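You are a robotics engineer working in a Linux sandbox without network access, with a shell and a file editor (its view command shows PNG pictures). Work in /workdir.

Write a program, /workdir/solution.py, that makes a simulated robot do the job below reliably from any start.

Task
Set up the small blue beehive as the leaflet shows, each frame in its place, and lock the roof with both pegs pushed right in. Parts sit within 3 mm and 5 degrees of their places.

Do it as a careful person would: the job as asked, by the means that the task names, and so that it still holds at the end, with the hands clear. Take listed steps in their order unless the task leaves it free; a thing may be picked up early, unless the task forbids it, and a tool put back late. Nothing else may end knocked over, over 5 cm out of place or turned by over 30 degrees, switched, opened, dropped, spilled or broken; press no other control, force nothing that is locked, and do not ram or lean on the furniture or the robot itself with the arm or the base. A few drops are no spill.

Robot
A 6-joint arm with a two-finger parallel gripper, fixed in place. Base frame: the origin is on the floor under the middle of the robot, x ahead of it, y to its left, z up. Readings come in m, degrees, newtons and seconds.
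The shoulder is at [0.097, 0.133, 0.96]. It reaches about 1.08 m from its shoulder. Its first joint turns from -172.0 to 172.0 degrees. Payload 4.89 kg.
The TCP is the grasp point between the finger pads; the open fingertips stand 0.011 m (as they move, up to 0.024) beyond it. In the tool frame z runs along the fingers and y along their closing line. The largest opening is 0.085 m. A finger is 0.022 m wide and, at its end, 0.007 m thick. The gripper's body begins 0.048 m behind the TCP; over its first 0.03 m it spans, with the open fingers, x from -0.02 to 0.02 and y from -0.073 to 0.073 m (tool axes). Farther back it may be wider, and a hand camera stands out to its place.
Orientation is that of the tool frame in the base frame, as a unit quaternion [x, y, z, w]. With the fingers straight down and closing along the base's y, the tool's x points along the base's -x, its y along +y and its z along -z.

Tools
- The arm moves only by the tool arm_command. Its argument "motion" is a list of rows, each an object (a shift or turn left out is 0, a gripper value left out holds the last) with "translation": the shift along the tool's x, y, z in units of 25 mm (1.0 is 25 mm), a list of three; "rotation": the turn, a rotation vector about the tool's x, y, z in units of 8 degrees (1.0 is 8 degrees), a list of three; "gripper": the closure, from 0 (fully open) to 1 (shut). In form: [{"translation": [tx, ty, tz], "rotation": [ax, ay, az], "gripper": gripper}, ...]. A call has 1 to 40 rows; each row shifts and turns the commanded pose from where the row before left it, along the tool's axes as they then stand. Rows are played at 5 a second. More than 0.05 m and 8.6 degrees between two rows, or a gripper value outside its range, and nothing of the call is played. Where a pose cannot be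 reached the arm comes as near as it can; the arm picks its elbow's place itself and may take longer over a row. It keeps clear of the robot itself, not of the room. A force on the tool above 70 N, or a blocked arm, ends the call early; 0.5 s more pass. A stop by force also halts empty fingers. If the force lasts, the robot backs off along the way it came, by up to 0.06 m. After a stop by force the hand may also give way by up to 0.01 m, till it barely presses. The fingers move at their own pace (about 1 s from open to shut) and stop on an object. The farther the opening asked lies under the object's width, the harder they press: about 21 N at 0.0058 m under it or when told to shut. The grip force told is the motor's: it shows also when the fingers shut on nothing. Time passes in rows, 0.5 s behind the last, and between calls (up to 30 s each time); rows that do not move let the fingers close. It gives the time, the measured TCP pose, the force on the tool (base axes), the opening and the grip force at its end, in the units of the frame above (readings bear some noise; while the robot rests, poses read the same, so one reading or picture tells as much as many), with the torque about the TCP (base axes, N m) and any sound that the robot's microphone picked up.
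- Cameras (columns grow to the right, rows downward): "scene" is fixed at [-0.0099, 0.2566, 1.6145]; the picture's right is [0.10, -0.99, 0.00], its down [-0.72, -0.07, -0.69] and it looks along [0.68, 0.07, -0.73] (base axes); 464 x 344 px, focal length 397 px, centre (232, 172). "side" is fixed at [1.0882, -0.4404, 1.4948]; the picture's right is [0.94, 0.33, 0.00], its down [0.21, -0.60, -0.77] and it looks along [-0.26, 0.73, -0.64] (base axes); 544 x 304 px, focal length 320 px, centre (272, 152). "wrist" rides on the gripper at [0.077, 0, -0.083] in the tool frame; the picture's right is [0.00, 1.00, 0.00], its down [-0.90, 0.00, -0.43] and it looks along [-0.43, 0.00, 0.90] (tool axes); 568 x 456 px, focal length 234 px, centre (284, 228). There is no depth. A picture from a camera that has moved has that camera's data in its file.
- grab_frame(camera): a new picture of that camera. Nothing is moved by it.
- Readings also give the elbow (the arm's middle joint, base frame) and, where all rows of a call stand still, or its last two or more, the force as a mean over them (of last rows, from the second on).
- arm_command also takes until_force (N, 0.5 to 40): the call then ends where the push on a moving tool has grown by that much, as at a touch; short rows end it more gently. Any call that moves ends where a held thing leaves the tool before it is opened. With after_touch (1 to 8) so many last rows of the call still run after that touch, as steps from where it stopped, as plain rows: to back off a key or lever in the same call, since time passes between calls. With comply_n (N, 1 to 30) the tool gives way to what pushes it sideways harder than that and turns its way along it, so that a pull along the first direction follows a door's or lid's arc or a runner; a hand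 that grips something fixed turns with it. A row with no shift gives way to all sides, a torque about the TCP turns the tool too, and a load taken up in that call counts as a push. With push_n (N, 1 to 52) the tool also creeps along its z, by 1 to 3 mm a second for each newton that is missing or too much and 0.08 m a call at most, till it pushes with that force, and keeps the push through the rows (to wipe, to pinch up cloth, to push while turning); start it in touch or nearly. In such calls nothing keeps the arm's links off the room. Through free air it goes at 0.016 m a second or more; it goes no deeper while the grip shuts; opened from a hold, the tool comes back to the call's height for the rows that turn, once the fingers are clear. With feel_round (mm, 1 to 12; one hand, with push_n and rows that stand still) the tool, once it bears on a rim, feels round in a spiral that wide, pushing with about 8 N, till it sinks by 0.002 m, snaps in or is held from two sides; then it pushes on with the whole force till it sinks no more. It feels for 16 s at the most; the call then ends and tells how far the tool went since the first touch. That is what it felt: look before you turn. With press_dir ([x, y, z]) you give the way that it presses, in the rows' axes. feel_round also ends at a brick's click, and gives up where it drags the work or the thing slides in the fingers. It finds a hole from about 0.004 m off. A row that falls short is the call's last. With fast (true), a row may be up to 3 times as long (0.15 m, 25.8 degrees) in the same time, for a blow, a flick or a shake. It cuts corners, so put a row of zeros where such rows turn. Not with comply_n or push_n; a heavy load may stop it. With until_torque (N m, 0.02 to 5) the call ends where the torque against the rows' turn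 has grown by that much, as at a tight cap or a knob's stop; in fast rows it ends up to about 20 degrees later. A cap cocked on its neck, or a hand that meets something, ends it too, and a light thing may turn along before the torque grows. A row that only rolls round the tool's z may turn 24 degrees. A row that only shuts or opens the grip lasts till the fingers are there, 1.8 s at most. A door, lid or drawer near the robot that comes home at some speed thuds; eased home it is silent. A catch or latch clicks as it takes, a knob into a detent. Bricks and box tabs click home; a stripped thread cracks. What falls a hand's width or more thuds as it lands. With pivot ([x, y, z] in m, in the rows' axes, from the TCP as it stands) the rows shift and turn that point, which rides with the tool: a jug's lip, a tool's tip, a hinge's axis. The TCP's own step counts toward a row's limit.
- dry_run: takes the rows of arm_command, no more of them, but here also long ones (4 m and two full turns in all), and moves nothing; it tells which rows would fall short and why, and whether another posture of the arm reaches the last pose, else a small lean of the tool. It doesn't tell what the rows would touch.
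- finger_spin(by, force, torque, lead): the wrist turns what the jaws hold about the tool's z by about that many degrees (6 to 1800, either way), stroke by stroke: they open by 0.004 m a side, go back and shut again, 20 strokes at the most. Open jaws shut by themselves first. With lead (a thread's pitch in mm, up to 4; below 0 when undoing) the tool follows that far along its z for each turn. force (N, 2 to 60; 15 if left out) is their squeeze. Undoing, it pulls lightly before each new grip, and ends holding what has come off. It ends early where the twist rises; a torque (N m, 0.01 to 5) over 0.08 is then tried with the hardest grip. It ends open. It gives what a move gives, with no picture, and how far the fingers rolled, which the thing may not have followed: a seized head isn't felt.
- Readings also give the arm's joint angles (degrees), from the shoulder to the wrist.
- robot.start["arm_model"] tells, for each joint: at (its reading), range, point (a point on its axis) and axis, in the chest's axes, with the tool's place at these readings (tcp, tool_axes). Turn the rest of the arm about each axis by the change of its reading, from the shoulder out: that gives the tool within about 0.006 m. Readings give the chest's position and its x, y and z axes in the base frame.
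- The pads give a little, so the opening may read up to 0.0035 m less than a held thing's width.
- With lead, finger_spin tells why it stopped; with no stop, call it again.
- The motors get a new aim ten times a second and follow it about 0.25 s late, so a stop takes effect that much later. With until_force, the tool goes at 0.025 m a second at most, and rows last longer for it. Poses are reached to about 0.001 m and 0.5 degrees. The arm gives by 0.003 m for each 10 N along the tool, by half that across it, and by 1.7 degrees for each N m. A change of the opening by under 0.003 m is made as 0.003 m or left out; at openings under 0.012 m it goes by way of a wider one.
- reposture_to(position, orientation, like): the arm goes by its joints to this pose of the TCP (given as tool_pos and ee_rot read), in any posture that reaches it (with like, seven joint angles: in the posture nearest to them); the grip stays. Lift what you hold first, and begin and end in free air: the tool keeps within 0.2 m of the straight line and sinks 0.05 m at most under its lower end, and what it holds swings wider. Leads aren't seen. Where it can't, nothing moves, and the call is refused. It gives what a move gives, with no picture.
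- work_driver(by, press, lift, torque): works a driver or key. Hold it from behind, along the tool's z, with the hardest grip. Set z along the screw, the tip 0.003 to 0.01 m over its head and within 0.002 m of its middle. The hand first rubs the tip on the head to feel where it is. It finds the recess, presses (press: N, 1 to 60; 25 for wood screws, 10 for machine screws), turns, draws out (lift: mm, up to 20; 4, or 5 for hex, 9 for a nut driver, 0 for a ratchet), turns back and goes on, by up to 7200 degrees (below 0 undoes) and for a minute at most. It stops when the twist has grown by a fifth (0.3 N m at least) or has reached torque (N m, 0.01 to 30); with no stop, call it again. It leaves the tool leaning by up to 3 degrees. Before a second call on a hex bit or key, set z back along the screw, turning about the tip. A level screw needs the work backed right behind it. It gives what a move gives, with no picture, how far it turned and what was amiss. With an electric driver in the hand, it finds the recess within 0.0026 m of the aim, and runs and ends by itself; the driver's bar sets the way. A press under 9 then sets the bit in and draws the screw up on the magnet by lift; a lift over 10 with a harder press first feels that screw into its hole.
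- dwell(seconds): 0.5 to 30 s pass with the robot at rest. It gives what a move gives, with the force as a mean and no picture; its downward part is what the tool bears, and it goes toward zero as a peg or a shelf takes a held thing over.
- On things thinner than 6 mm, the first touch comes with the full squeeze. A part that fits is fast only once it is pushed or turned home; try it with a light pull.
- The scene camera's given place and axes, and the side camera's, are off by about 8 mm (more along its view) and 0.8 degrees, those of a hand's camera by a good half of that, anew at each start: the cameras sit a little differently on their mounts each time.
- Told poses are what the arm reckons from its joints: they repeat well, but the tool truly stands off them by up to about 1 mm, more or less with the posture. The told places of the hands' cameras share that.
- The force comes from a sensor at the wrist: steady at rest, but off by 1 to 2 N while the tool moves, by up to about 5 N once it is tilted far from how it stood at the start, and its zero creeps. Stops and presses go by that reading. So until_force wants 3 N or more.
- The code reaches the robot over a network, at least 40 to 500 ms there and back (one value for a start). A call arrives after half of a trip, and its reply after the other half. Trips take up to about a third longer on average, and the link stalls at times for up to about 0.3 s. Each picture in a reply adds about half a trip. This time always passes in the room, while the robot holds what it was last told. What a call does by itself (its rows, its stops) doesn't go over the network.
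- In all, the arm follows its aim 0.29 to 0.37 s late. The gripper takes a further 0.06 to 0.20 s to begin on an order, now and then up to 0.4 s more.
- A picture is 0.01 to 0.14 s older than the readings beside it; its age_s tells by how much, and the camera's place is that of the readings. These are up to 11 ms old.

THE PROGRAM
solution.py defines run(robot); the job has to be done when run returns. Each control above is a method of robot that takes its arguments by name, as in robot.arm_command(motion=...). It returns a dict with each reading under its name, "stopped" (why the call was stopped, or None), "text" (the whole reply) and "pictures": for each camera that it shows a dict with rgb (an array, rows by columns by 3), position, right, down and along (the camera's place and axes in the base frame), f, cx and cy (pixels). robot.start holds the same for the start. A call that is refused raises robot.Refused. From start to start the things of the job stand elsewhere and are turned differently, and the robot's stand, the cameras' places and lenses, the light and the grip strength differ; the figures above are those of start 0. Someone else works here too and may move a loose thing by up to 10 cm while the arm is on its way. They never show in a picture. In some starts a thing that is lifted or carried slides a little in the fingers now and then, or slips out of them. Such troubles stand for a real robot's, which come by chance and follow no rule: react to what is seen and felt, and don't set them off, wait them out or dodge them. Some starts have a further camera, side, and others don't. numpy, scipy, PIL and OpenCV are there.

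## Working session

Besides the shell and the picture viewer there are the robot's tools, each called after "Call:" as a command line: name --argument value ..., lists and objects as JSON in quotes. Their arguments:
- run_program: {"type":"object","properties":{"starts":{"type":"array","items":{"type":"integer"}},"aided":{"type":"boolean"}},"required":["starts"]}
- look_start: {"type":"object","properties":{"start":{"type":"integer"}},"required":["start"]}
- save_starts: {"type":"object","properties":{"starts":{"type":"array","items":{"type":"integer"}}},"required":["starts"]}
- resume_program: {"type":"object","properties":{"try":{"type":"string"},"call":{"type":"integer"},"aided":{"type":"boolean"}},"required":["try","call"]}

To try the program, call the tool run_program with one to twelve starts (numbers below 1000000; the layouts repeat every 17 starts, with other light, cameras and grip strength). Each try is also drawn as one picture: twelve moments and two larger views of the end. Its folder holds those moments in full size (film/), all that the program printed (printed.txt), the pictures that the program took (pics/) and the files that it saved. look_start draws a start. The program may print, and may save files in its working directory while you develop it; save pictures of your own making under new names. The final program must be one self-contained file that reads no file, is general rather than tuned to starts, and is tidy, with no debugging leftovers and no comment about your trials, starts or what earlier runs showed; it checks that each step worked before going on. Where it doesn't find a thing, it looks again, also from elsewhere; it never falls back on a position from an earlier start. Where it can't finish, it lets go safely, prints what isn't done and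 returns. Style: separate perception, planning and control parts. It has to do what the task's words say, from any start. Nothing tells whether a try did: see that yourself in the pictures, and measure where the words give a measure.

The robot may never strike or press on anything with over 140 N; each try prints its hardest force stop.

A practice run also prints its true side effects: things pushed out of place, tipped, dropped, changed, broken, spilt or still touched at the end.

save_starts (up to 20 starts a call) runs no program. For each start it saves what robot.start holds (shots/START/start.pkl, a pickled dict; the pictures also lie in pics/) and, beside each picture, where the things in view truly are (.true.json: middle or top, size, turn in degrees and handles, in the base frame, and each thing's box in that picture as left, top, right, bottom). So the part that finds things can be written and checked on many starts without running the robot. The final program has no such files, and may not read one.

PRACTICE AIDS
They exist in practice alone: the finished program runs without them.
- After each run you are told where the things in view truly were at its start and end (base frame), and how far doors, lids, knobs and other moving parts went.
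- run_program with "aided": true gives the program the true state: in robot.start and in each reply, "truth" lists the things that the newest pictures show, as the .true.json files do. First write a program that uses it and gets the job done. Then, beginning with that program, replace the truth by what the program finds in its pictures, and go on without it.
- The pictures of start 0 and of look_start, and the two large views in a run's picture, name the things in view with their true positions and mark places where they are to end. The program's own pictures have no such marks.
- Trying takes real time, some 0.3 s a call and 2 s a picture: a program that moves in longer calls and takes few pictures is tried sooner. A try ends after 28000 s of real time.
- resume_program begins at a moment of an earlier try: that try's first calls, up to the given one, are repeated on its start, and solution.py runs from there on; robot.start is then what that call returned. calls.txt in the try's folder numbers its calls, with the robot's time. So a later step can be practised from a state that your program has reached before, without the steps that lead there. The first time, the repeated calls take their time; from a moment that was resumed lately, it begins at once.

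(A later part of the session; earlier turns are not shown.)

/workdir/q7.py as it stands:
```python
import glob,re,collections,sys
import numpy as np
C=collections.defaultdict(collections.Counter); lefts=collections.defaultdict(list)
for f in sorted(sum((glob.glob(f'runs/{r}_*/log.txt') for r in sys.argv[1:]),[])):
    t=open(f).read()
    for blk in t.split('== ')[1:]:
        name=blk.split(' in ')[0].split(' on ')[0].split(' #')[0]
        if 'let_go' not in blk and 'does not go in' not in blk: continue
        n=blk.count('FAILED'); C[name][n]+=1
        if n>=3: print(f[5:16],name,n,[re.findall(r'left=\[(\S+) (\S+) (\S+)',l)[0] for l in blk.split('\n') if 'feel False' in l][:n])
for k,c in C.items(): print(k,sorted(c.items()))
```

Call:
run_program --starts '[77,78,80,81,82,83,84,85,86,90,94,101]' --aided true

```text
start 77: the program ran to its end; ended at 774 s after 316 calls; force stops 0; side effects: none; picture: runs/024_start77/film.png
truly, at the start (base frame, m): red-marked honey frame middle [0.501, 0.694, 0.806], turned -45.0 degrees; pale wax frame middle [0.599, 0.596, 0.806], turned -45.0 degrees; pale wax frame middle [0.469, 0.726, 0.806], turned -45.0 degrees; red-marked honey frame middle [0.566, 0.629, 0.806], turned -45.0 degrees; frame feeder middle [0.534, 0.661, 0.806], turned -45.0 degrees; entrance gate middle [0.819, 0.136, 0.778], turned -45.0 degrees; crown board middle [0.414, 0.534, 0.766], turned -45.0 degrees; queen cage middle [0.867, 0.026, 0.779], turned -17.0 degrees; cork bung middle [0.748, 0.132, 0.763], turned -1.0 degrees; hive roof middle [0.991, 0.277, 0.811], turned 8.0 degrees; roof peg middle [0.663, 0.256, 0.76], turned 83.0 degrees; roof peg middle [0.757, 0.259, 0.76], turned 138.0 degrees
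truly, at the end (base frame, m): red-marked honey frame middle [0.732, 0.421, 0.819], turned -45.0 degrees; pale wax frame middle [0.682, 0.471, 0.819], turned -45.0 degrees; pale wax frame middle [0.707, 0.446, 0.819], turned -45.0 degrees; red-marked honey frame middle [0.657, 0.497, 0.819], turned -45.0 degrees; frame feeder middle [0.758, 0.395, 0.819], turned -45.0 degrees; entrance gate middle [0.656, 0.395, 0.79], turned -46.0 degrees; crown board middle [0.708, 0.446, 0.877], turned -45.0 degrees; queen cage middle [0.695, 0.459, 0.861], turned -45.0 degrees; cork bung middle [0.759, 0.396, 0.876], turned 39.0 degrees; hive roof middle [0.709, 0.446, 0.886], turned -45.0 degrees; roof peg middle [0.616, 0.43, 0.837], turned -45.0 degrees; roof peg middle [0.692, 0.354, 0.837], turned -45.0 degrees; hive body middle [0.695, 0.434, 0.81], turned -45.0 degrees; hive board middle [0.668, 0.407, 0.791], turned -45.0 degrees
the hive is set up and locked
real 1155s cpu 46s

start 78: the program ran to its end; ended at 896 s after 338 calls; force stops 0; side effects: none; picture: runs/024_start78/film.png
truly, at the start (base frame, m): red-marked honey frame middle [0.289, 0.623, 0.806], turned -45.0 degrees; pale wax frame middle [0.387, 0.525, 0.806], turned -45.0 degrees; pale wax frame middle [0.257, 0.655, 0.806], turned -45.0 degrees; red-marked honey frame middle [0.354, 0.558, 0.806], turned -45.0 degrees; frame feeder middle [0.322, 0.59, 0.806], turned -45.0 degrees; entrance gate middle [0.607, 0.065, 0.778], turned -45.0 degrees; crown board middle [0.202, 0.463, 0.766], turned -45.0 degrees; queen cage middle [0.719, 0.015, 0.779], turned -131.0 degrees; cork bung middle [0.617, 0.139, 0.763], turned -95.0 degrees; hive roof middle [0.752, 0.218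, 0.811], turned -62.0 degrees; roof peg middle [0.459, 0.2, 0.76], turned -137.0 degrees; roof peg middle [0.552, 0.187, 0.76], turned 144.0 degrees
truly, at the end (base frame, m): red-marked honey frame middle [0.521, 0.35, 0.819], turned -45.0 degrees; pale wax frame middle [0.469, 0.401, 0.819], turned -45.0 degrees; pale wax frame middle [0.495, 0.374, 0.819], turned -45.0 degrees; red-marked honey frame middle [0.444, 0.426, 0.819], turned -44.0 degrees; frame feeder middle [0.546, 0.324, 0.819], turned -45.0 degrees; entrance gate middle [0.445, 0.325, 0.79], turned -45.0 degrees; crown board middle [0.496, 0.375, 0.877], turned -45.0 degrees; queen cage middle [0.482, 0.388, 0.861], turned -45.0 degrees; cork bung middle [0.546, 0.323, 0.876], turned -56.0 degrees; hive roof middle [0.496, 0.377, 0.886], turned -45.0 degrees; roof peg middle [0.403, 0.36, 0.837], turned -45.0 degrees; roof peg middle [0.48, 0.283, 0.837], turned -45.0 degrees; hive body middle [0.483, 0.363, 0.81], turned -45.0 degrees; hive board middle [0.456, 0.336, 0.791], turned -45.0 degrees
cork in the round hole: the cork is not where it was
the hive is set up and locked
real 1299s cpu 54s

start 80: the program ran to its end; ended at 738 s after 331 calls; force stops 0; side effects: none; picture: runs/024_start80/film.png
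truly, at the start (base frame, m): red-marked honey frame middle [0.289, 0.623, 0.806], turned -45.0 degrees; pale wax frame middle [0.387, 0.525, 0.806], turned -45.0 degrees; pale wax frame middle [0.257, 0.655, 0.806], turned -45.0 degrees; red-marked honey frame middle [0.354, 0.558, 0.806], turned -45.0 degrees; frame feeder middle [0.322, 0.59, 0.806], turned -45.0 degrees; entrance gate middle [0.607, 0.065, 0.778], turned -45.0 degrees; crown board middle [0.221, 0.465, 0.766], turned -35.0 degrees; queen cage middle [0.665, -0.047, 0.779], turned -96.0 degrees; cork bung middle [0.572, 0.026, 0.763], turned 115.0 degrees; hive roof middle [0.67, 0.185, 0.811], turned -55.0 degrees; roof peg middle [0.448, 0.202, 0.76], turned 34.0 degrees; roof peg middle [0.508, 0.133, 0.76], turned -45.0 degrees
truly, at the end (base frame, m): red-marked honey frame middle [0.52, 0.349, 0.819], turned -45.0 degrees; pale wax frame middle [0.469, 0.4, 0.819], turned -45.0 degrees; pale wax frame middle [0.496, 0.375, 0.819], turned -45.0 degrees; red-marked honey frame middle [0.444, 0.425, 0.819], turned -45.0 degrees; frame feeder middle [0.546, 0.324, 0.819], turned -45.0 degrees; entrance gate middle [0.444, 0.324, 0.79], turned -45.0 degrees; crown board middle [0.496, 0.375, 0.877], turned -45.0 degrees; queen cage middle [0.483, 0.388, 0.861], turned -44.0 degrees; cork bung middle [0.547, 0.325, 0.876], turned 137.0 degrees; hive roof middle [0.497, 0.376, 0.886], turned -45.0 degrees; roof peg middle [0.404, 0.359, 0.837], turned -45.0 degrees; roof peg middle [0.48, 0.283, 0.837], turned -45.0 degrees; hive body middle [0.483, 0.363, 0.81], turned -45.0 degrees; hive board middle [0.456, 0.336, 0.791], turned -45.0 degrees
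queen cage in the slot: the queen cage slipped out
the hive is set up and locked
real 1114s cpu 47s

start 81: the program ran to its end; ended at 775 s after 301 calls; force stops 0; side effects: none; picture: runs/024_start81/film.png
truly, at the start (base frame, m): red-marked honey frame middle [0.395, 0.658, 0.806], turned -45.0 degrees; pale wax frame middle [0.493, 0.561, 0.806], turned -45.0 degrees; pale wax frame middle [0.363, 0.691, 0.806], turned -45.0 degrees; red-marked honey frame middle [0.46, 0.593, 0.806], turned -45.0 degrees; frame feeder middle [0.428, 0.626, 0.806], turned -45.0 degrees; entrance gate middle [0.713, 0.101, 0.778], turned -45.0 degrees; crown board middle [0.247, 0.55, 0.766], turned 109.0 degrees; queen cage middle [0.559, 0.148, 0.779], turned 85.0 degrees; cork bung middle [0.689, 0.068, 0.763], turned -121.0 degrees; hive roof middle [0.85, 0.26, 0.811], turned -93.0 degrees; roof peg middle [0.52, 0.191, 0.76], turned -98.0 degrees; roof peg middle [0.627, 0.175, 0.76], turned -60.0 degrees
truly, at the end (base frame, m): red-marked honey frame middle [0.627, 0.385, 0.819], turned -45.0 degrees; pale wax frame middle [0.576, 0.436, 0.819], turned -45.0 degrees; pale wax frame middle [0.601, 0.41, 0.819], turned -45.0 degrees; red-marked honey frame middle [0.55, 0.462, 0.819], turned -45.0 degrees; frame feeder middle [0.652, 0.36, 0.819], turned -45.0 degrees; entrance gate middle [0.551, 0.359, 0.79], turned -45.0 degrees; crown board middle [0.601, 0.41, 0.877], turned -45.0 degrees; queen cage middle [0.589, 0.424, 0.861], turned 135.0 degrees; cork bung middle [0.652, 0.36, 0.876], turned -120.0 degrees; hive roof middle [0.603, 0.411, 0.886], turned -45.0 degrees; roof peg middle [0.51, 0.395, 0.837], turned -45.0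 degrees; roof peg middle [0.586, 0.319, 0.837], turned -45.0 degrees; hive body middle [0.589, 0.399, 0.81], turned -45.0 degrees; hive board middle [0.562, 0.371, 0.791], turned -45.0 degrees
the hive is set up and locked
real 1219s cpu 41s

start 82: the program ran to its end; ended at 828 s after 334 calls; force stops 0; side effects: none; picture: runs/024_start82/film.png
truly, at the start (base frame, m): red-marked honey frame middle [0.466, 0.729, 0.806], turned -45.0 degrees; pale wax frame middle [0.563, 0.632, 0.806], turned -45.0 degrees; pale wax frame middle [0.433, 0.762, 0.806], turned -45.0 degrees; red-marked honey frame middle [0.531, 0.664, 0.806], turned -45.0 degrees; frame feeder middle [0.498, 0.697, 0.806], turned -45.0 degrees; entrance gate middle [0.783, 0.171, 0.778], turned -45.0 degrees; crown board middle [0.323, 0.596, 0.766], turned -50.0 degrees; queen cage middle [0.776, 0.103, 0.779], turned 174.0 degrees; cork bung middle [0.726, 0.145, 0.763], turned 168.0 degrees; hive roof middle [0.901, 0.32, 0.811], turned -133.0 degrees; roof peg middle [0.594, 0.349, 0.76], turned -7.0 degrees; roof peg middle [0.699, 0.216, 0.76], turned -140.0 degrees
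truly, at the end (base frame, m): red-marked honey frame middle [0.697, 0.456, 0.819], turned -45.0 degrees; pale wax frame middle [0.646, 0.507, 0.819], turned -45.0 degrees; pale wax frame middle [0.672, 0.481, 0.819], turned -45.0 degrees; red-marked honey frame middle [0.621, 0.532, 0.819], turned -45.0 degrees; frame feeder middle [0.723, 0.43, 0.819], turned -45.0 degrees; entrance gate middle [0.622, 0.43, 0.79], turned -44.0 degrees; crown board middle [0.673, 0.481, 0.877], turned -45.0 degrees; queen cage middle [0.66, 0.494, 0.861], turned 135.0 degrees; cork bung middle [0.725, 0.43, 0.876], turned -148.0 degrees; hive roof middle [0.674, 0.482, 0.886], turned -45.0 degrees; roof peg middle [0.581, 0.465, 0.837], turned -45.0 degrees; roof peg middle [0.657, 0.389, 0.837], turned -45.0 degrees; hive body middle [0.66, 0.47, 0.81], turned -45.0 degrees; hive board middle [0.633, 0.442, 0.791], turned -45.0 degrees
cork in the round hole: the fingers met something at the cork
the hive is set up and locked
real 1232s cpu 49s

start 83: the program ran to its end; ended at 650 s after 307 calls; force stops 0; side effects: none; picture: runs/024_start83/film.png
truly, at the start (base frame, m): red-marked honey frame middle [0.431, 0.623, 0.806], turned -45.0 degrees; pale wax frame middle [0.528, 0.525, 0.806], turned -45.0 degrees; pale wax frame middle [0.398, 0.656, 0.806], turned -45.0 degrees; red-marked honey frame middle [0.496, 0.558, 0.806], turned -45.0 degrees; frame feeder middle [0.463, 0.591, 0.806], turned -45.0 degrees; entrance gate middle [0.748, 0.065, 0.778], turned -45.0 degrees; crown board middle [0.343, 0.463, 0.766], turned -45.0 degrees; queen cage middle [0.822, 0.071, 0.779], turned 74.0 degrees; cork bung middle [0.645, 0.075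, 0.763], turned -30.0 degrees; hive roof middle [0.923, 0.215, 0.811], turned -162.0 degrees; roof peg middle [0.58, 0.191, 0.76], turned 82.0 degrees; roof peg middle [0.693, 0.161, 0.76], turned -15.0 degrees; hive body middle [0.625, 0.363, 0.81], turned -45.0 degrees; hive board middle [0.597, 0.336, 0.791], turned -45.0 degrees
truly, at the end (base frame, m): red-marked honey frame middle [0.663, 0.349, 0.819], turned -45.0 degrees; pale wax frame middle [0.61, 0.401, 0.819], turned -45.0 degrees; pale wax frame middle [0.637, 0.375, 0.819], turned -45.0 degrees; red-marked honey frame middle [0.585, 0.425, 0.819], turned -45.0 degrees; frame feeder middle [0.687, 0.324, 0.819], turned -45.0 degrees; entrance gate middle [0.586, 0.324, 0.79], turned -45.0 degrees; crown board middle [0.637, 0.376, 0.877], turned -45.0 degrees; queen cage middle [0.624, 0.389, 0.861], turned 135.0 degrees; cork bung middle [0.688, 0.325, 0.876], turned 14.0 degrees; hive roof middle [0.639, 0.375, 0.886], turned -45.0 degrees; roof peg middle [0.545, 0.359, 0.837], turned -45.0 degrees; roof peg middle [0.621, 0.283, 0.837], turned -45.0 degrees; hive body middle [0.625, 0.363, 0.81], turned -45.0 degrees; hive board middle [0.597, 0.336, 0.791], turned -45.0 degrees
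the hive is set up and locked
real 1020s cpu 41s

start 84: the program ran to its end; ended at 655 s after 312 calls; force stops 0; side effects: none; picture: runs/024_start84/film.png
truly, at the start (base frame, m): red-marked honey frame middle [0.537, 0.588, 0.806], turned -45.0 degrees; pale wax frame middle [0.634, 0.49, 0.806], turned -45.0 degrees; pale wax frame middle [0.504, 0.62, 0.806], turned -45.0 degrees; red-marked honey frame middle [0.602, 0.523, 0.806], turned -45.0 degrees; frame feeder middle [0.569, 0.555, 0.806], turned -45.0 degrees; entrance gate middle [0.854, 0.03, 0.778], turned -45.0 degrees; crown board middle [0.449, 0.428, 0.766], turned -45.0 degrees; queen cage middle [0.888, -0.103, 0.779], turned -73.0 degrees; cork bung middle [0.779, 0.027, 0.763], turned -102.0 degrees; hive roof middle [0.989, 0.146, 0.811], turned 86.0 degrees; roof peg middle [0.67, 0.19, 0.76], turned 161.0 degrees; roof peg middle [0.73, 0.064, 0.76], turned -36.0 degrees
truly, at the end (base frame, m): red-marked honey frame middle [0.769, 0.314, 0.819], turned -45.0 degrees; pale wax frame middle [0.717, 0.365, 0.819], turned -45.0 degrees; pale wax frame middle [0.743, 0.34, 0.819], turned -45.0 degrees; red-marked honey frame middle [0.692, 0.391, 0.819], turned -45.0 degrees; frame feeder middle [0.793, 0.288, 0.819], turned -45.0 degrees; entrance gate middle [0.692, 0.289, 0.79], turned -45.0 degrees; crown board middle [0.744, 0.34, 0.877], turned -45.0 degrees; queen cage middle [0.731, 0.353, 0.861], turned -45.0 degrees; cork bung middle [0.795, 0.289, 0.876], turned -43.0 degrees; hive roof middle [0.745, 0.34, 0.886], turned -45.0 degrees; roof peg middle [0.651, 0.324, 0.837], turned -45.0 degrees; roof peg middle [0.727, 0.248, 0.837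], turned -45.0 degrees; hive body middle [0.731, 0.328, 0.81], turned -45.0 degrees; hive board middle [0.704, 0.301, 0.791], turned -45.0 degrees
the hive is set up and locked
real 1068s cpu 44s

start 85: the program ran to its end; ended at 1208 s after 458 calls; force stops 0; side effects: none; picture: runs/024_start85/film.png
truly, at the start (base frame, m): red-marked honey frame middle [0.501, 0.623, 0.806], turned -45.0 degrees; pale wax frame middle [0.599, 0.525, 0.806], turned -45.0 degrees; pale wax frame middle [0.469, 0.655, 0.806], turned -45.0 degrees; red-marked honey frame middle [0.566, 0.558, 0.806], turned -45.0 degrees; frame feeder middle [0.534, 0.59, 0.806], turned -45.0 degrees; entrance gate middle [0.819, 0.065, 0.778], turned -45.0 degrees; crown board middle [0.414, 0.463, 0.766], turned -45.0 degrees; queen cage middle [1.015, 0.016, 0.747], turned 150.0 degrees; cork bung middle [0.79, 0.028, 0.763], turned 105.0 degrees; hive roof middle [0.914, 0.248, 0.811], turned 51.0 degrees; roof peg middle [0.62, 0.25, 0.76], turned -121.0 degrees; roof peg middle [0.651, 0.18, 0.76], turned 79.0 degrees
truly, at the end (base frame, m): red-marked honey frame middle [0.733, 0.35, 0.819], turned -45.0 degrees; pale wax frame middle [0.682, 0.401, 0.819], turned -45.0 degrees; pale wax frame middle [0.707, 0.375, 0.819], turned -45.0 degrees; red-marked honey frame middle [0.655, 0.426, 0.819], turned -45.0 degrees; frame feeder middle [0.759, 0.324, 0.819], turned -45.0 degrees; entrance gate middle [0.657, 0.324, 0.79], turned -45.0 degrees; crown board middle [0.708, 0.376, 0.877], turned -45.0 degrees; queen cage middle [0.695, 0.389, 0.861], turned 135.0 degrees; cork bung middle [0.759, 0.325, 0.876], turned 119.0 degrees; hive roof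 middle [0.709, 0.377, 0.886], turned -45.0 degrees; roof peg middle [0.616, 0.36, 0.837], turned -45.0 degrees; roof peg middle [0.692, 0.284, 0.837], turned -45.0 degrees; hive body middle [0.696, 0.363, 0.81], turned -45.0 degrees; hive board middle [0.668, 0.336, 0.791], turned -45.0 degrees
crown board on the hive: an earlier part has left its place
gate in its guides: the gate is not where it was
the hive is set up and locked
real 1703s cpu 73s

start 86: the program ran to its end; ended at 938 s after 396 calls; force stops 0; side effects: none; picture: runs/024_start86/film.png
truly, at the start (base frame, m): red-marked honey frame middle [0.466, 0.729, 0.806], turned -45.0 degrees; pale wax frame middle [0.563, 0.632, 0.806], turned -45.0 degrees; pale wax frame middle [0.433, 0.762, 0.806], turned -45.0 degrees; red-marked honey frame middle [0.531, 0.664, 0.806], turned -45.0 degrees; frame feeder middle [0.498, 0.697, 0.806], turned -45.0 degrees; entrance gate middle [0.783, 0.171, 0.778], turned -45.0 degrees; crown board middle [0.303, 0.634, 0.766], turned -22.0 degrees; queen cage middle [0.899, 0.033, 0.747], turned 137.0 degrees; cork bung middle [0.74, 0.149, 0.763], turned -44.0 degrees; hive roof middle [0.923, 0.272, 0.811], turned 132.0 degrees; roof peg middle [0.628, 0.305, 0.76], turned 86.0 degrees; roof peg middle [0.745, 0.286, 0.76], turned 48.0 degrees
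truly, at the end (base frame, m): red-marked honey frame middle [0.697, 0.456, 0.819], turned -45.0 degrees; pale wax frame middle [0.647, 0.507, 0.819], turned -45.0 degrees; pale wax frame middle [0.672, 0.481, 0.819], turned -45.0 degrees; red-marked honey frame middle [0.621, 0.532, 0.819], turned -45.0 degrees; frame feeder middle [0.723, 0.431, 0.819], turned -45.0 degrees; entrance gate middle [0.621, 0.431, 0.79], turned -47.0 degrees; crown board middle [0.672, 0.481, 0.877], turned -45.0 degrees; queen cage middle [0.659, 0.495, 0.861], turned 135.0 degrees; cork bung middle [0.723, 0.431, 0.876], turned -28.0 degrees; hive roof middle [0.674, 0.482, 0.886], turned -45.0 degrees; roof peg middle [0.581, 0.466, 0.837], turned -45.0 degrees; roof peg middle [0.657, 0.389, 0.837], turned -45.0 degrees; hive body middle [0.66, 0.47, 0.81], turned -45.0 degrees; hive board middle [0.633, 0.442, 0.791], turned -45.0 degrees
queen cage in the slot: the queen cage is not quite where it was
the hive is set up and locked
real 1423s cpu 73s

start 90: the program ran to its end; ended at 723 s after 352 calls; force stops 0; side effects: none; picture: runs/024_start90/film.png
truly, at the start (base frame, m): red-marked honey frame middle [0.501, 0.623, 0.806], turned -45.0 degrees; pale wax frame middle [0.599, 0.525, 0.806], turned -45.0 degrees; pale wax frame middle [0.469, 0.655, 0.806], turned -45.0 degrees; red-marked honey frame middle [0.566, 0.558, 0.806], turned -45.0 degrees; frame feeder middle [0.534, 0.59, 0.806], turned -45.0 degrees; entrance gate middle [0.819, 0.065, 0.778], turned -45.0 degrees; crown board middle [0.416, 0.433, 0.766], turned 134.0 degrees; queen cage middle [0.796, -0.023, 0.779], turned -109.0 degrees; cork bung middle [0.856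, 0.109, 0.763], turned -146.0 degrees; hive roof middle [0.942, 0.25, 0.811], turned -51.0 degrees; roof peg middle [0.681, 0.221, 0.76], turned -140.0 degrees; roof peg middle [0.764, 0.145, 0.76], turned -129.0 degrees
truly, at the end (base frame, m): red-marked honey frame middle [0.733, 0.35, 0.819], turned -45.0 degrees; pale wax frame middle [0.682, 0.4, 0.819], turned -45.0 degrees; pale wax frame middle [0.707, 0.375, 0.819], turned -45.0 degrees; red-marked honey frame middle [0.657, 0.426, 0.819], turned -45.0 degrees; frame feeder middle [0.759, 0.324, 0.819], turned -45.0 degrees; entrance gate middle [0.657, 0.324, 0.79], turned -45.0 degrees; crown board middle [0.707, 0.376, 0.877], turned -45.0 degrees; queen cage middle [0.694, 0.389, 0.861], turned -45.0 degrees; cork bung middle [0.758, 0.325, 0.876], turned -79.0 degrees; hive roof middle [0.708, 0.377, 0.886], turned -45.0 degrees; roof peg middle [0.615, 0.36, 0.837], turned -45.0 degrees; roof peg middle [0.691, 0.284, 0.837], turned -45.0 degrees; hive body middle [0.695, 0.363, 0.81], turned -45.0 degrees; hive board middle [0.668, 0.336, 0.791], turned -45.0 degrees
roof on the hive: an earlier part has left its place
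the hive is set up and locked
real 1163s cpu 48s

start 94: the program ran to its end; ended at 1092 s after 491 calls; force stops 0; side effects: none; picture: runs/024_start94/film.png
truly, at the start (base frame, m): red-marked honey frame middle [0.501, 0.694, 0.806], turned -45.0 degrees; pale wax frame middle [0.599, 0.596, 0.806], turned -45.0 degrees; pale wax frame middle [0.469, 0.726, 0.806], turned -45.0 degrees; red-marked honey frame middle [0.566, 0.629, 0.806], turned -45.0 degrees; frame feeder middle [0.534, 0.661, 0.806], turned -45.0 degrees; entrance gate middle [0.819, 0.136, 0.778], turned -45.0 degrees; crown board middle [0.414, 0.534, 0.766], turned -45.0 degrees; queen cage middle [0.867, 0.025, 0.779], turned -17.0 degrees; cork bung middle [0.748, 0.132, 0.763], turned -1.0 degrees; hive roof middle [0.991, 0.276, 0.811], turned 8.0 degrees; roof peg middle [0.663, 0.256, 0.76], turned 83.0 degrees; roof peg middle [0.757, 0.259, 0.76], turned 138.0 degrees
truly, at the end (base frame, m): red-marked honey frame middle [0.733, 0.421, 0.819], turned -45.0 degrees; pale wax frame middle [0.682, 0.472, 0.819], turned -45.0 degrees; pale wax frame middle [0.707, 0.446, 0.819], turned -45.0 degrees; red-marked honey frame middle [0.657, 0.497, 0.819], turned -45.0 degrees; frame feeder middle [0.758, 0.396, 0.819], turned -45.0 degrees; entrance gate middle [0.658, 0.395, 0.79], turned -45.0 degrees; crown board middle [0.708, 0.446, 0.877], turned -45.0 degrees; queen cage middle [0.695, 0.46, 0.861], turned -45.0 degrees; cork bung middle [0.759, 0.396, 0.876], turned 50.0 degrees; hive roof middle [0.71, 0.447, 0.886], turned -45.0 degrees; roof peg middle [0.616, 0.43, 0.837], turned -45.0 degrees; roof peg middle [0.693, 0.354, 0.837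], turned -45.0 degrees; hive body middle [0.696, 0.434, 0.81], turned -45.0 degrees; hive board middle [0.668, 0.407, 0.791], turned -45.0 degrees
queen cage in the slot: the queen cage does not go in
left peg in: the peg is not where it was
the hive is set up and locked
real 1780s cpu 62s

start 101: the program ran to its end; ended at 733 s after 346 calls; force stops 0; side effects: none; picture: runs/024_start101/film.png
truly, at the start (base frame, m): red-marked honey frame middle [0.537, 0.588, 0.806], turned -45.0 degrees; pale wax frame middle [0.634, 0.49, 0.806], turned -45.0 degrees; pale wax frame middle [0.504, 0.62, 0.806], turned -45.0 degrees; red-marked honey frame middle [0.602, 0.523, 0.806], turned -45.0 degrees; frame feeder middle [0.569, 0.555, 0.806], turned -45.0 degrees; entrance gate middle [0.854, 0.03, 0.778], turned -45.0 degrees; crown board middle [0.449, 0.428, 0.766], turned -45.0 degrees; queen cage middle [0.888, -0.103, 0.779], turned -73.0 degrees; cork bung middle [0.779, 0.027, 0.763], turned -102.0 degrees; hive roof middle [0.989, 0.147, 0.811], turned 86.0 degrees; roof peg middle [0.67, 0.19, 0.76], turned 161.0 degrees; roof peg middle [0.73, 0.064, 0.76], turned -36.0 degrees
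truly, at the end (base frame, m): red-marked honey frame middle [0.767, 0.314, 0.819], turned -45.0 degrees; pale wax frame middle [0.717, 0.366, 0.819], turned -45.0 degrees; pale wax frame middle [0.742, 0.34, 0.819], turned -45.0 degrees; red-marked honey frame middle [0.692, 0.391, 0.819], turned -45.0 degrees; frame feeder middle [0.793, 0.288, 0.819], turned -45.0 degrees; entrance gate middle [0.692, 0.288, 0.79], turned -45.0 degrees; crown board middle [0.743, 0.34, 0.877], turned -45.0 degrees; queen cage middle [0.73, 0.352, 0.861], turned -45.0 degrees; hive roof middle [0.744, 0.34, 0.886], turned -45.0 degrees; roof peg middle [0.651, 0.324, 0.837], turned -45.0 degrees; roof peg middle [0.727, 0.248, 0.837], turned -45.0 degrees; hive body middle [0.731, 0.328, 0.81], turned -45.0 degrees; hive board middle [0.704, 0.301, 0.791], turned -45.0 degrees
the hive is set up and locked
real 1108s cpu 48s
```

```bash
cd /workdir && python q7.py 024 | cut -c1-250; echo; n=$(grep -n "== crown" runs/024_start85/log.txt | head -1 | cut -d: -f1); sed -n "$n,+48p" runs/024_start85/log.txt | cut -c1-230; echo; n=$(grep -n "== roof" runs/024_start90/log.txt | head -1 | cut -d: -f1); sed -n "$((n-8)),+32p" runs/024_start90/log.txt | cut -c1-230
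```

```text
024_start94 queen cage 10 [('-0.5', '0.3', '9.6'), ('-0.9', '0.3', '8.7'), ('-0.8', '0.1', '9.9'), ('-1.3', '0.1', '9.8'), ('-0.9', '0.2', '9.3'), ('-0.8', '0.4', '9.1'), ('-0.8', '0.1', '9.9'), ('-0.9', '0.2', '9.9'), ('-0.7', '-0.1', '9.3'), ('-1.4
gate [(0, 9), (1, 2), (2, 1)]
honey frame [(0, 20), (1, 3), (2, 1)]
wax frame [(0, 23), (1, 1)]
feeder [(0, 11), (1, 1)]
crown board [(0, 9), (1, 2), (2, 1)]
cork [(0, 13)]
queen cage [(0, 12), (1, 1), (2, 1), (10, 1)]
roof [(0, 10), (1, 1), (2, 1)]
left peg [(0, 17)]
right peg [(0, 15)]

== crown board on the hive #169 t=402
   track hive v[55, 56, 57] True d=[-0.4 0.2 -0.3 0.0 0.0 -0.0] 0.78/1803
   track_placed gate v[55, 56, 57] True d=[-0.7 -1.9 8.2 -7.3 1.8 1.0] 0.56/144 0.89/133 0.88/133 0.88/134 0.91/171
   refit gate v[58, 59, 60, 61] False d=[0.0 0.0 0.0 0.0 0.0 0.0] 0.47/434 0.66/386
   stray gate v[62, 63, 64, 65, 66] near [  1. -70.] None
   stray gate v[67, 68, 69, 70, 71] near [  -0. -140.] None
   stray gate v[72, 73, 74, 75, 76] near [-0. 90.] None
   stray gate v[77, 78, 79, 80, 81] near [ 220. -140.] [  8. -74.  46.] tilt 95
   refit gate v[77, 78, 79, 80, 81, 82, 83, 84, 85] False d=[0.0 0.0 0.0 0.0 0.0 0.0] 0.50/1088 0.56/975 0.58/876 0.58/876 0.62/852 0.62/852 0.66/852 0.62/772 0.66/852
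   stray gate v[86, 87, 88, 89, 90] near [-220. -140.] [ -2. -72.  40.] tilt 96
   refit gate v[86, 87, 88, 89, 90, 91, 92, 93, 94] True d=[-27.0 -0.2 25.6 -1.1 88.6 -0.4] 0.62/967 0.61/972 0.61/819 0.61/819 0.61/972 0.61/972 0.68/942 0.61/840 0.68/942
!! crown board on the hive: an earlier part has left its place
== gate in its guides #252 t=680
   plan gate in its guides z1.0 cost 0.1 w48 open62 at [-5.4 -71.8 13.4 -11.7 1.0 -178.6]
   track gate v[95] True d=[-0.3 -1.0 -0.1 -0.2 0.0 1.2] 0.61/140 0.67/138 0.58/149 0.67/138
   #257 feel True left=[-0.1 0.1 -0.8 -0.2 -0.0 0.2] F=[ 0.9  0.1 -0.1] M=[0.02 0.17 0.02]
   track gate v[96] False d=[0.0 0.0 0.0 0.0 0.0 0.0] 0.44/139 0.48/155 0.45/159 0.48/155
   stray gate v[97, 98, 99, 100, 101] near [ -2. -73.] None
   stray gate v[102, 103, 104, 105, 106] near [  -0. -140.] [  1. -72.  38.] tilt 1
   refit gate v[102, 103, 104, 105, 106, 107, 108, 109, 110] True d=[-0.0 0.2 -0.3 -0.0 -0.0 0.2] 0.72/863 0.75/836 0.63/879 0.63/879 0.74/826 0.74/826 0.63/987 0.54/977 0.63/987
!! gate in its guides: the gate is not where it was
== gate in its guides #287 t=790
== crown board on the hive #287 t=790
   track hive v[111, 112, 113] True d=[-0.2 -0.1 0.2 0.0 0.0 0.0] 0.76/1901
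   plan crown board on the hive z1.0 cost 0.0 w20 open34 at [-270.4 -145.2 0.0 -0.0 -0.0 -0.1]
   track crown board v[114] True d=[0.2 -0.7 0.2 0.0 -0.0 0.1] 0.85/344
   #298 feel True left=[-1.8 0.4 0.4 0.1 -0.1 0.0] F=[ 1.1 -0.2  0.4] M=[0.03 0.15 0.03]
   track crown board v[115] True d=[0.3 0.1 -0.4 0.0 -0.0 0.1] 0.79/298
   #300 feel True left=[-0.6 0.3 0.7 0.1 -0.1 -0.1] F=[ 1.  -0.8  0.7] M=[0.1  0.14 0.01]
   track crown board v[116] True d=[0.1 -0.3 -0.0 0.0 0.0 -0.0] 0.78/301
   #302 shut 20.1
   #303 feel True left=[-0.6 -0.0 -0.0 -0.1 -0.0 -0.0] F=[ 0.8  0.  -1.4] M=[-0.01  0.09  0.  ]
   track_held crown board v117 firm d=[0.6 0.2 0.3 0.2 -0.2 -0.3] 0.89/297 0.87/297 0.87/297 0.36/294
   track hive v[117] True d=[-0.1 -0.3 -0.3 -0.0 -0.0 0.0] 0.80/336
   track_held crown board v118 firm d=[-0.1 0.1 -0.0 0.0 -0.0 0.0] 0.85/295 0.85/294 0.85/294 0.25/292
   track hive v[118] True d=[-0.2 -0.3 -0.2 -0.0 -0.0 -0.0] 0.88/334
   #308 trim n=0 from=[0.35 0.07] to=[0.35 0.07]
   #309 stopped=stopped in row 12: the force on the tool changed by as much as was asked; the commanded pose now lies on the row's line, as far along as the tool got F=[ 0.6 -1.1  0.8] M=[0.14 0.1  0.  ] w=0.0201 {}
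   #309 feel False left=[0.6 -0.1 6.9 -0.1 0.3 0.1] F=[ 0.6 -1.1  0.8] M=[0.14 0.1  0.  ]
   track hive v[119] True d=[0.3 -0.0 -0.0 0.0 0.0 0.0] 0.61/259 0.62/261 0.49/259 0.48/234
   track_placed crown board v[119] True d=[0.2 1.0 0.7 0.5 0.1 -0.0] 0.87/345 0.84/345 0.84/345 0.85/345 0.85/344
   let_go True off=[0.2 1.0 0.7 0.5 0.1 -0.0]
== cork in the round hole #312 t=850
   plan cork in the round hole z1.0 cost 0.0 w28 open42 at [303.7 -186.7 -0.3 -0.0 -0.0 1.6]
   track cork v[120] True d=[0.5 -0.3 -0.0 -0.0 -0.0 0.0] 0.96/71
   #317 feel True left=[1.3 0.7 0.1 0.1 0.2 0.3] F=[ 0.7 -0.1  0.4] M=[0.02 0.1  0.03]
   track cork v[121] True d=[-0.4 -0.3 -0.0 -0.0 -0.0 0.0] 0.75/72
   #319 feel True left=[0.5 0.9 0.2 0.1 0.2 0.3] F=[0.8 0.1 0.7] M=[-0.01  0.12  0.02]
   track cork v[122] True d=[0.4 0.3 0.0 -0.0 0.0 0.0] 0.82/72

   track crown board v[66] True d=[0.5 -0.4 0.1 -0.0 0.0 -0.4] 0.87/273
   #205 trim n=1 from=[ 0.57 -0.51] to=[-0.14  0.48]
   #206 stopped=stopped in row 33: the force on the tool changed by as much as was asked; the commanded pose now lies on the row's line, as far along as the tool got F=[ 0.6 -0.2  0.6] M=[0.05 0.09 0.01] w=0.0159 {}
   #206 feel False left=[-0.2 0.1 7.9 -0.1 -0.1 0.1] F=[ 0.6 -0.2  0.6] M=[0.05 0.09 0.01]
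   track hive v[67] True d=[-1.1 1.2 -0.0 -0.0 0.0 0.6] 0.63/177 0.62/229 0.62/174 0.61/210
   track crown board v[67] True d=[1.4 -0.6 -0.1 -0.0 0.0 -0.6] 0.86/272
   track_placed queen cage v[67] True d=[0.3 -0.4 0.1 0.0 0.2 0.1] 1.00/67
   let_go True off=[0.3 -0.4 0.1 0.0 0.2 0.1]
== roof on the hive #209 t=433
   track hive v[68, 69, 70] True d=[1.6 -2.1 -0.3 -0.0 -0.0 -1.4] 0.82/846
   track_placed cork v[68, 69, 70] True d=[-1.1 3.3 0.7 -0.3 -0.2 -0.0] 0.78/186 0.80/169 0.81/168 0.41/165 0.40/165
   refit cork v[71, 72, 73] True d=[0.1 0.4 -0.1 -0.0 -0.0 -0.0] 0.81/216 0.88/209 0.44/255 0.42/252 0.87/210 0.88/208 0.44/235 0.40/220 0.40/221
!! roof on the hive: an earlier part has left its place
== cork in the round hole #221 t=463
   plan cork in the round hole z1.0 cost 0.0 w28 open42 at [72.1 0.4 113.2 -0.2 -0.8 -1.3]
   track cork v[74] True d=[-0.3 -0.1 -0.0 -0.0 -0.0 -0.0] 0.82/71
   #226 feel True left=[0.9 -0.4 0.0 -0.1 0.0 -0.1] F=[-0.8  0.1 -0.3] M=[-0.02 -0.11  0.  ]
   track cork v[75] True d=[0.1 -0.2 -0.0 -0.0 -0.0 -0.0] 0.72/71 0.72/72 0.72/71 0.75/72
   #228 feel True left=[1.1 -0.5 0.1 -0.1 0.0 -0.0] F=[-0.6  0.1  0.2] M=[-0.01 -0.07  0.  ]
   track cork v[76] True d=[0.0 0.0 -0.0 -0.0 -0.0 -0.0] 0.73/71
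   #230 shut 27.6
   #231 feel True left=[0.1 0.0 0.7 0.0 0.0 0.0] F=[-0.4 -0.4 -1.6] M=[ 0.06 -0.04 -0.03]
   track_held cork v77 firm d=[0.0 0.1 0.1 -0.0 -0.0 0.0] 0.89/56 0.88/56 0.89/56 0.38/68
   track hive v[77] True d=[0.8 -0.3 0.3 0.0 0.0 0.1] 0.72/319
   track crown board v[77] True d=[-2.0 0.9 1.0 0.0 0.0 1.1] 0.83/290
   track_held cork v78 firm d=[-0.0 0.0 0.0 -0.0 -0.0 -0.0] 0.88/56 0.86/56 0.86/56 0.35/68
   track hive v[78] True d=[0.0 0.2 0.3 0.0 0.0 0.1] 0.70/298 0.72/298 0.77/260 0.72/298
   track crown board v[78] True d=[0.2 0.1 -0.2 0.0 0.0 -0.0] 0.80/284
   track_held cork v79 firm d=[0.0 -0.0 -0.0 0.0 -0.0 0.0] 0.95/56
   track hive v[79] True d=[0.1 0.1 0.3 -0.1 -0.0 -0.0] 0.84/354
   track crown board v[79] True d=[-0.2 -0.2 -0.3 -0.0 -0.0 -0.1] 0.87/233
   #238 trim n=0 from=[0.48 0.02] to=[0.48 0.02]
   #239 stopped=stopped in row 17: the force on the tool changed by as much as was asked; the commanded pose now lies on the row's line, as far along as the tool got F=[-0.1 -0.3 -0.7] M=[ 0.05 -0.01  0.  ] w=0.0273 {}
```

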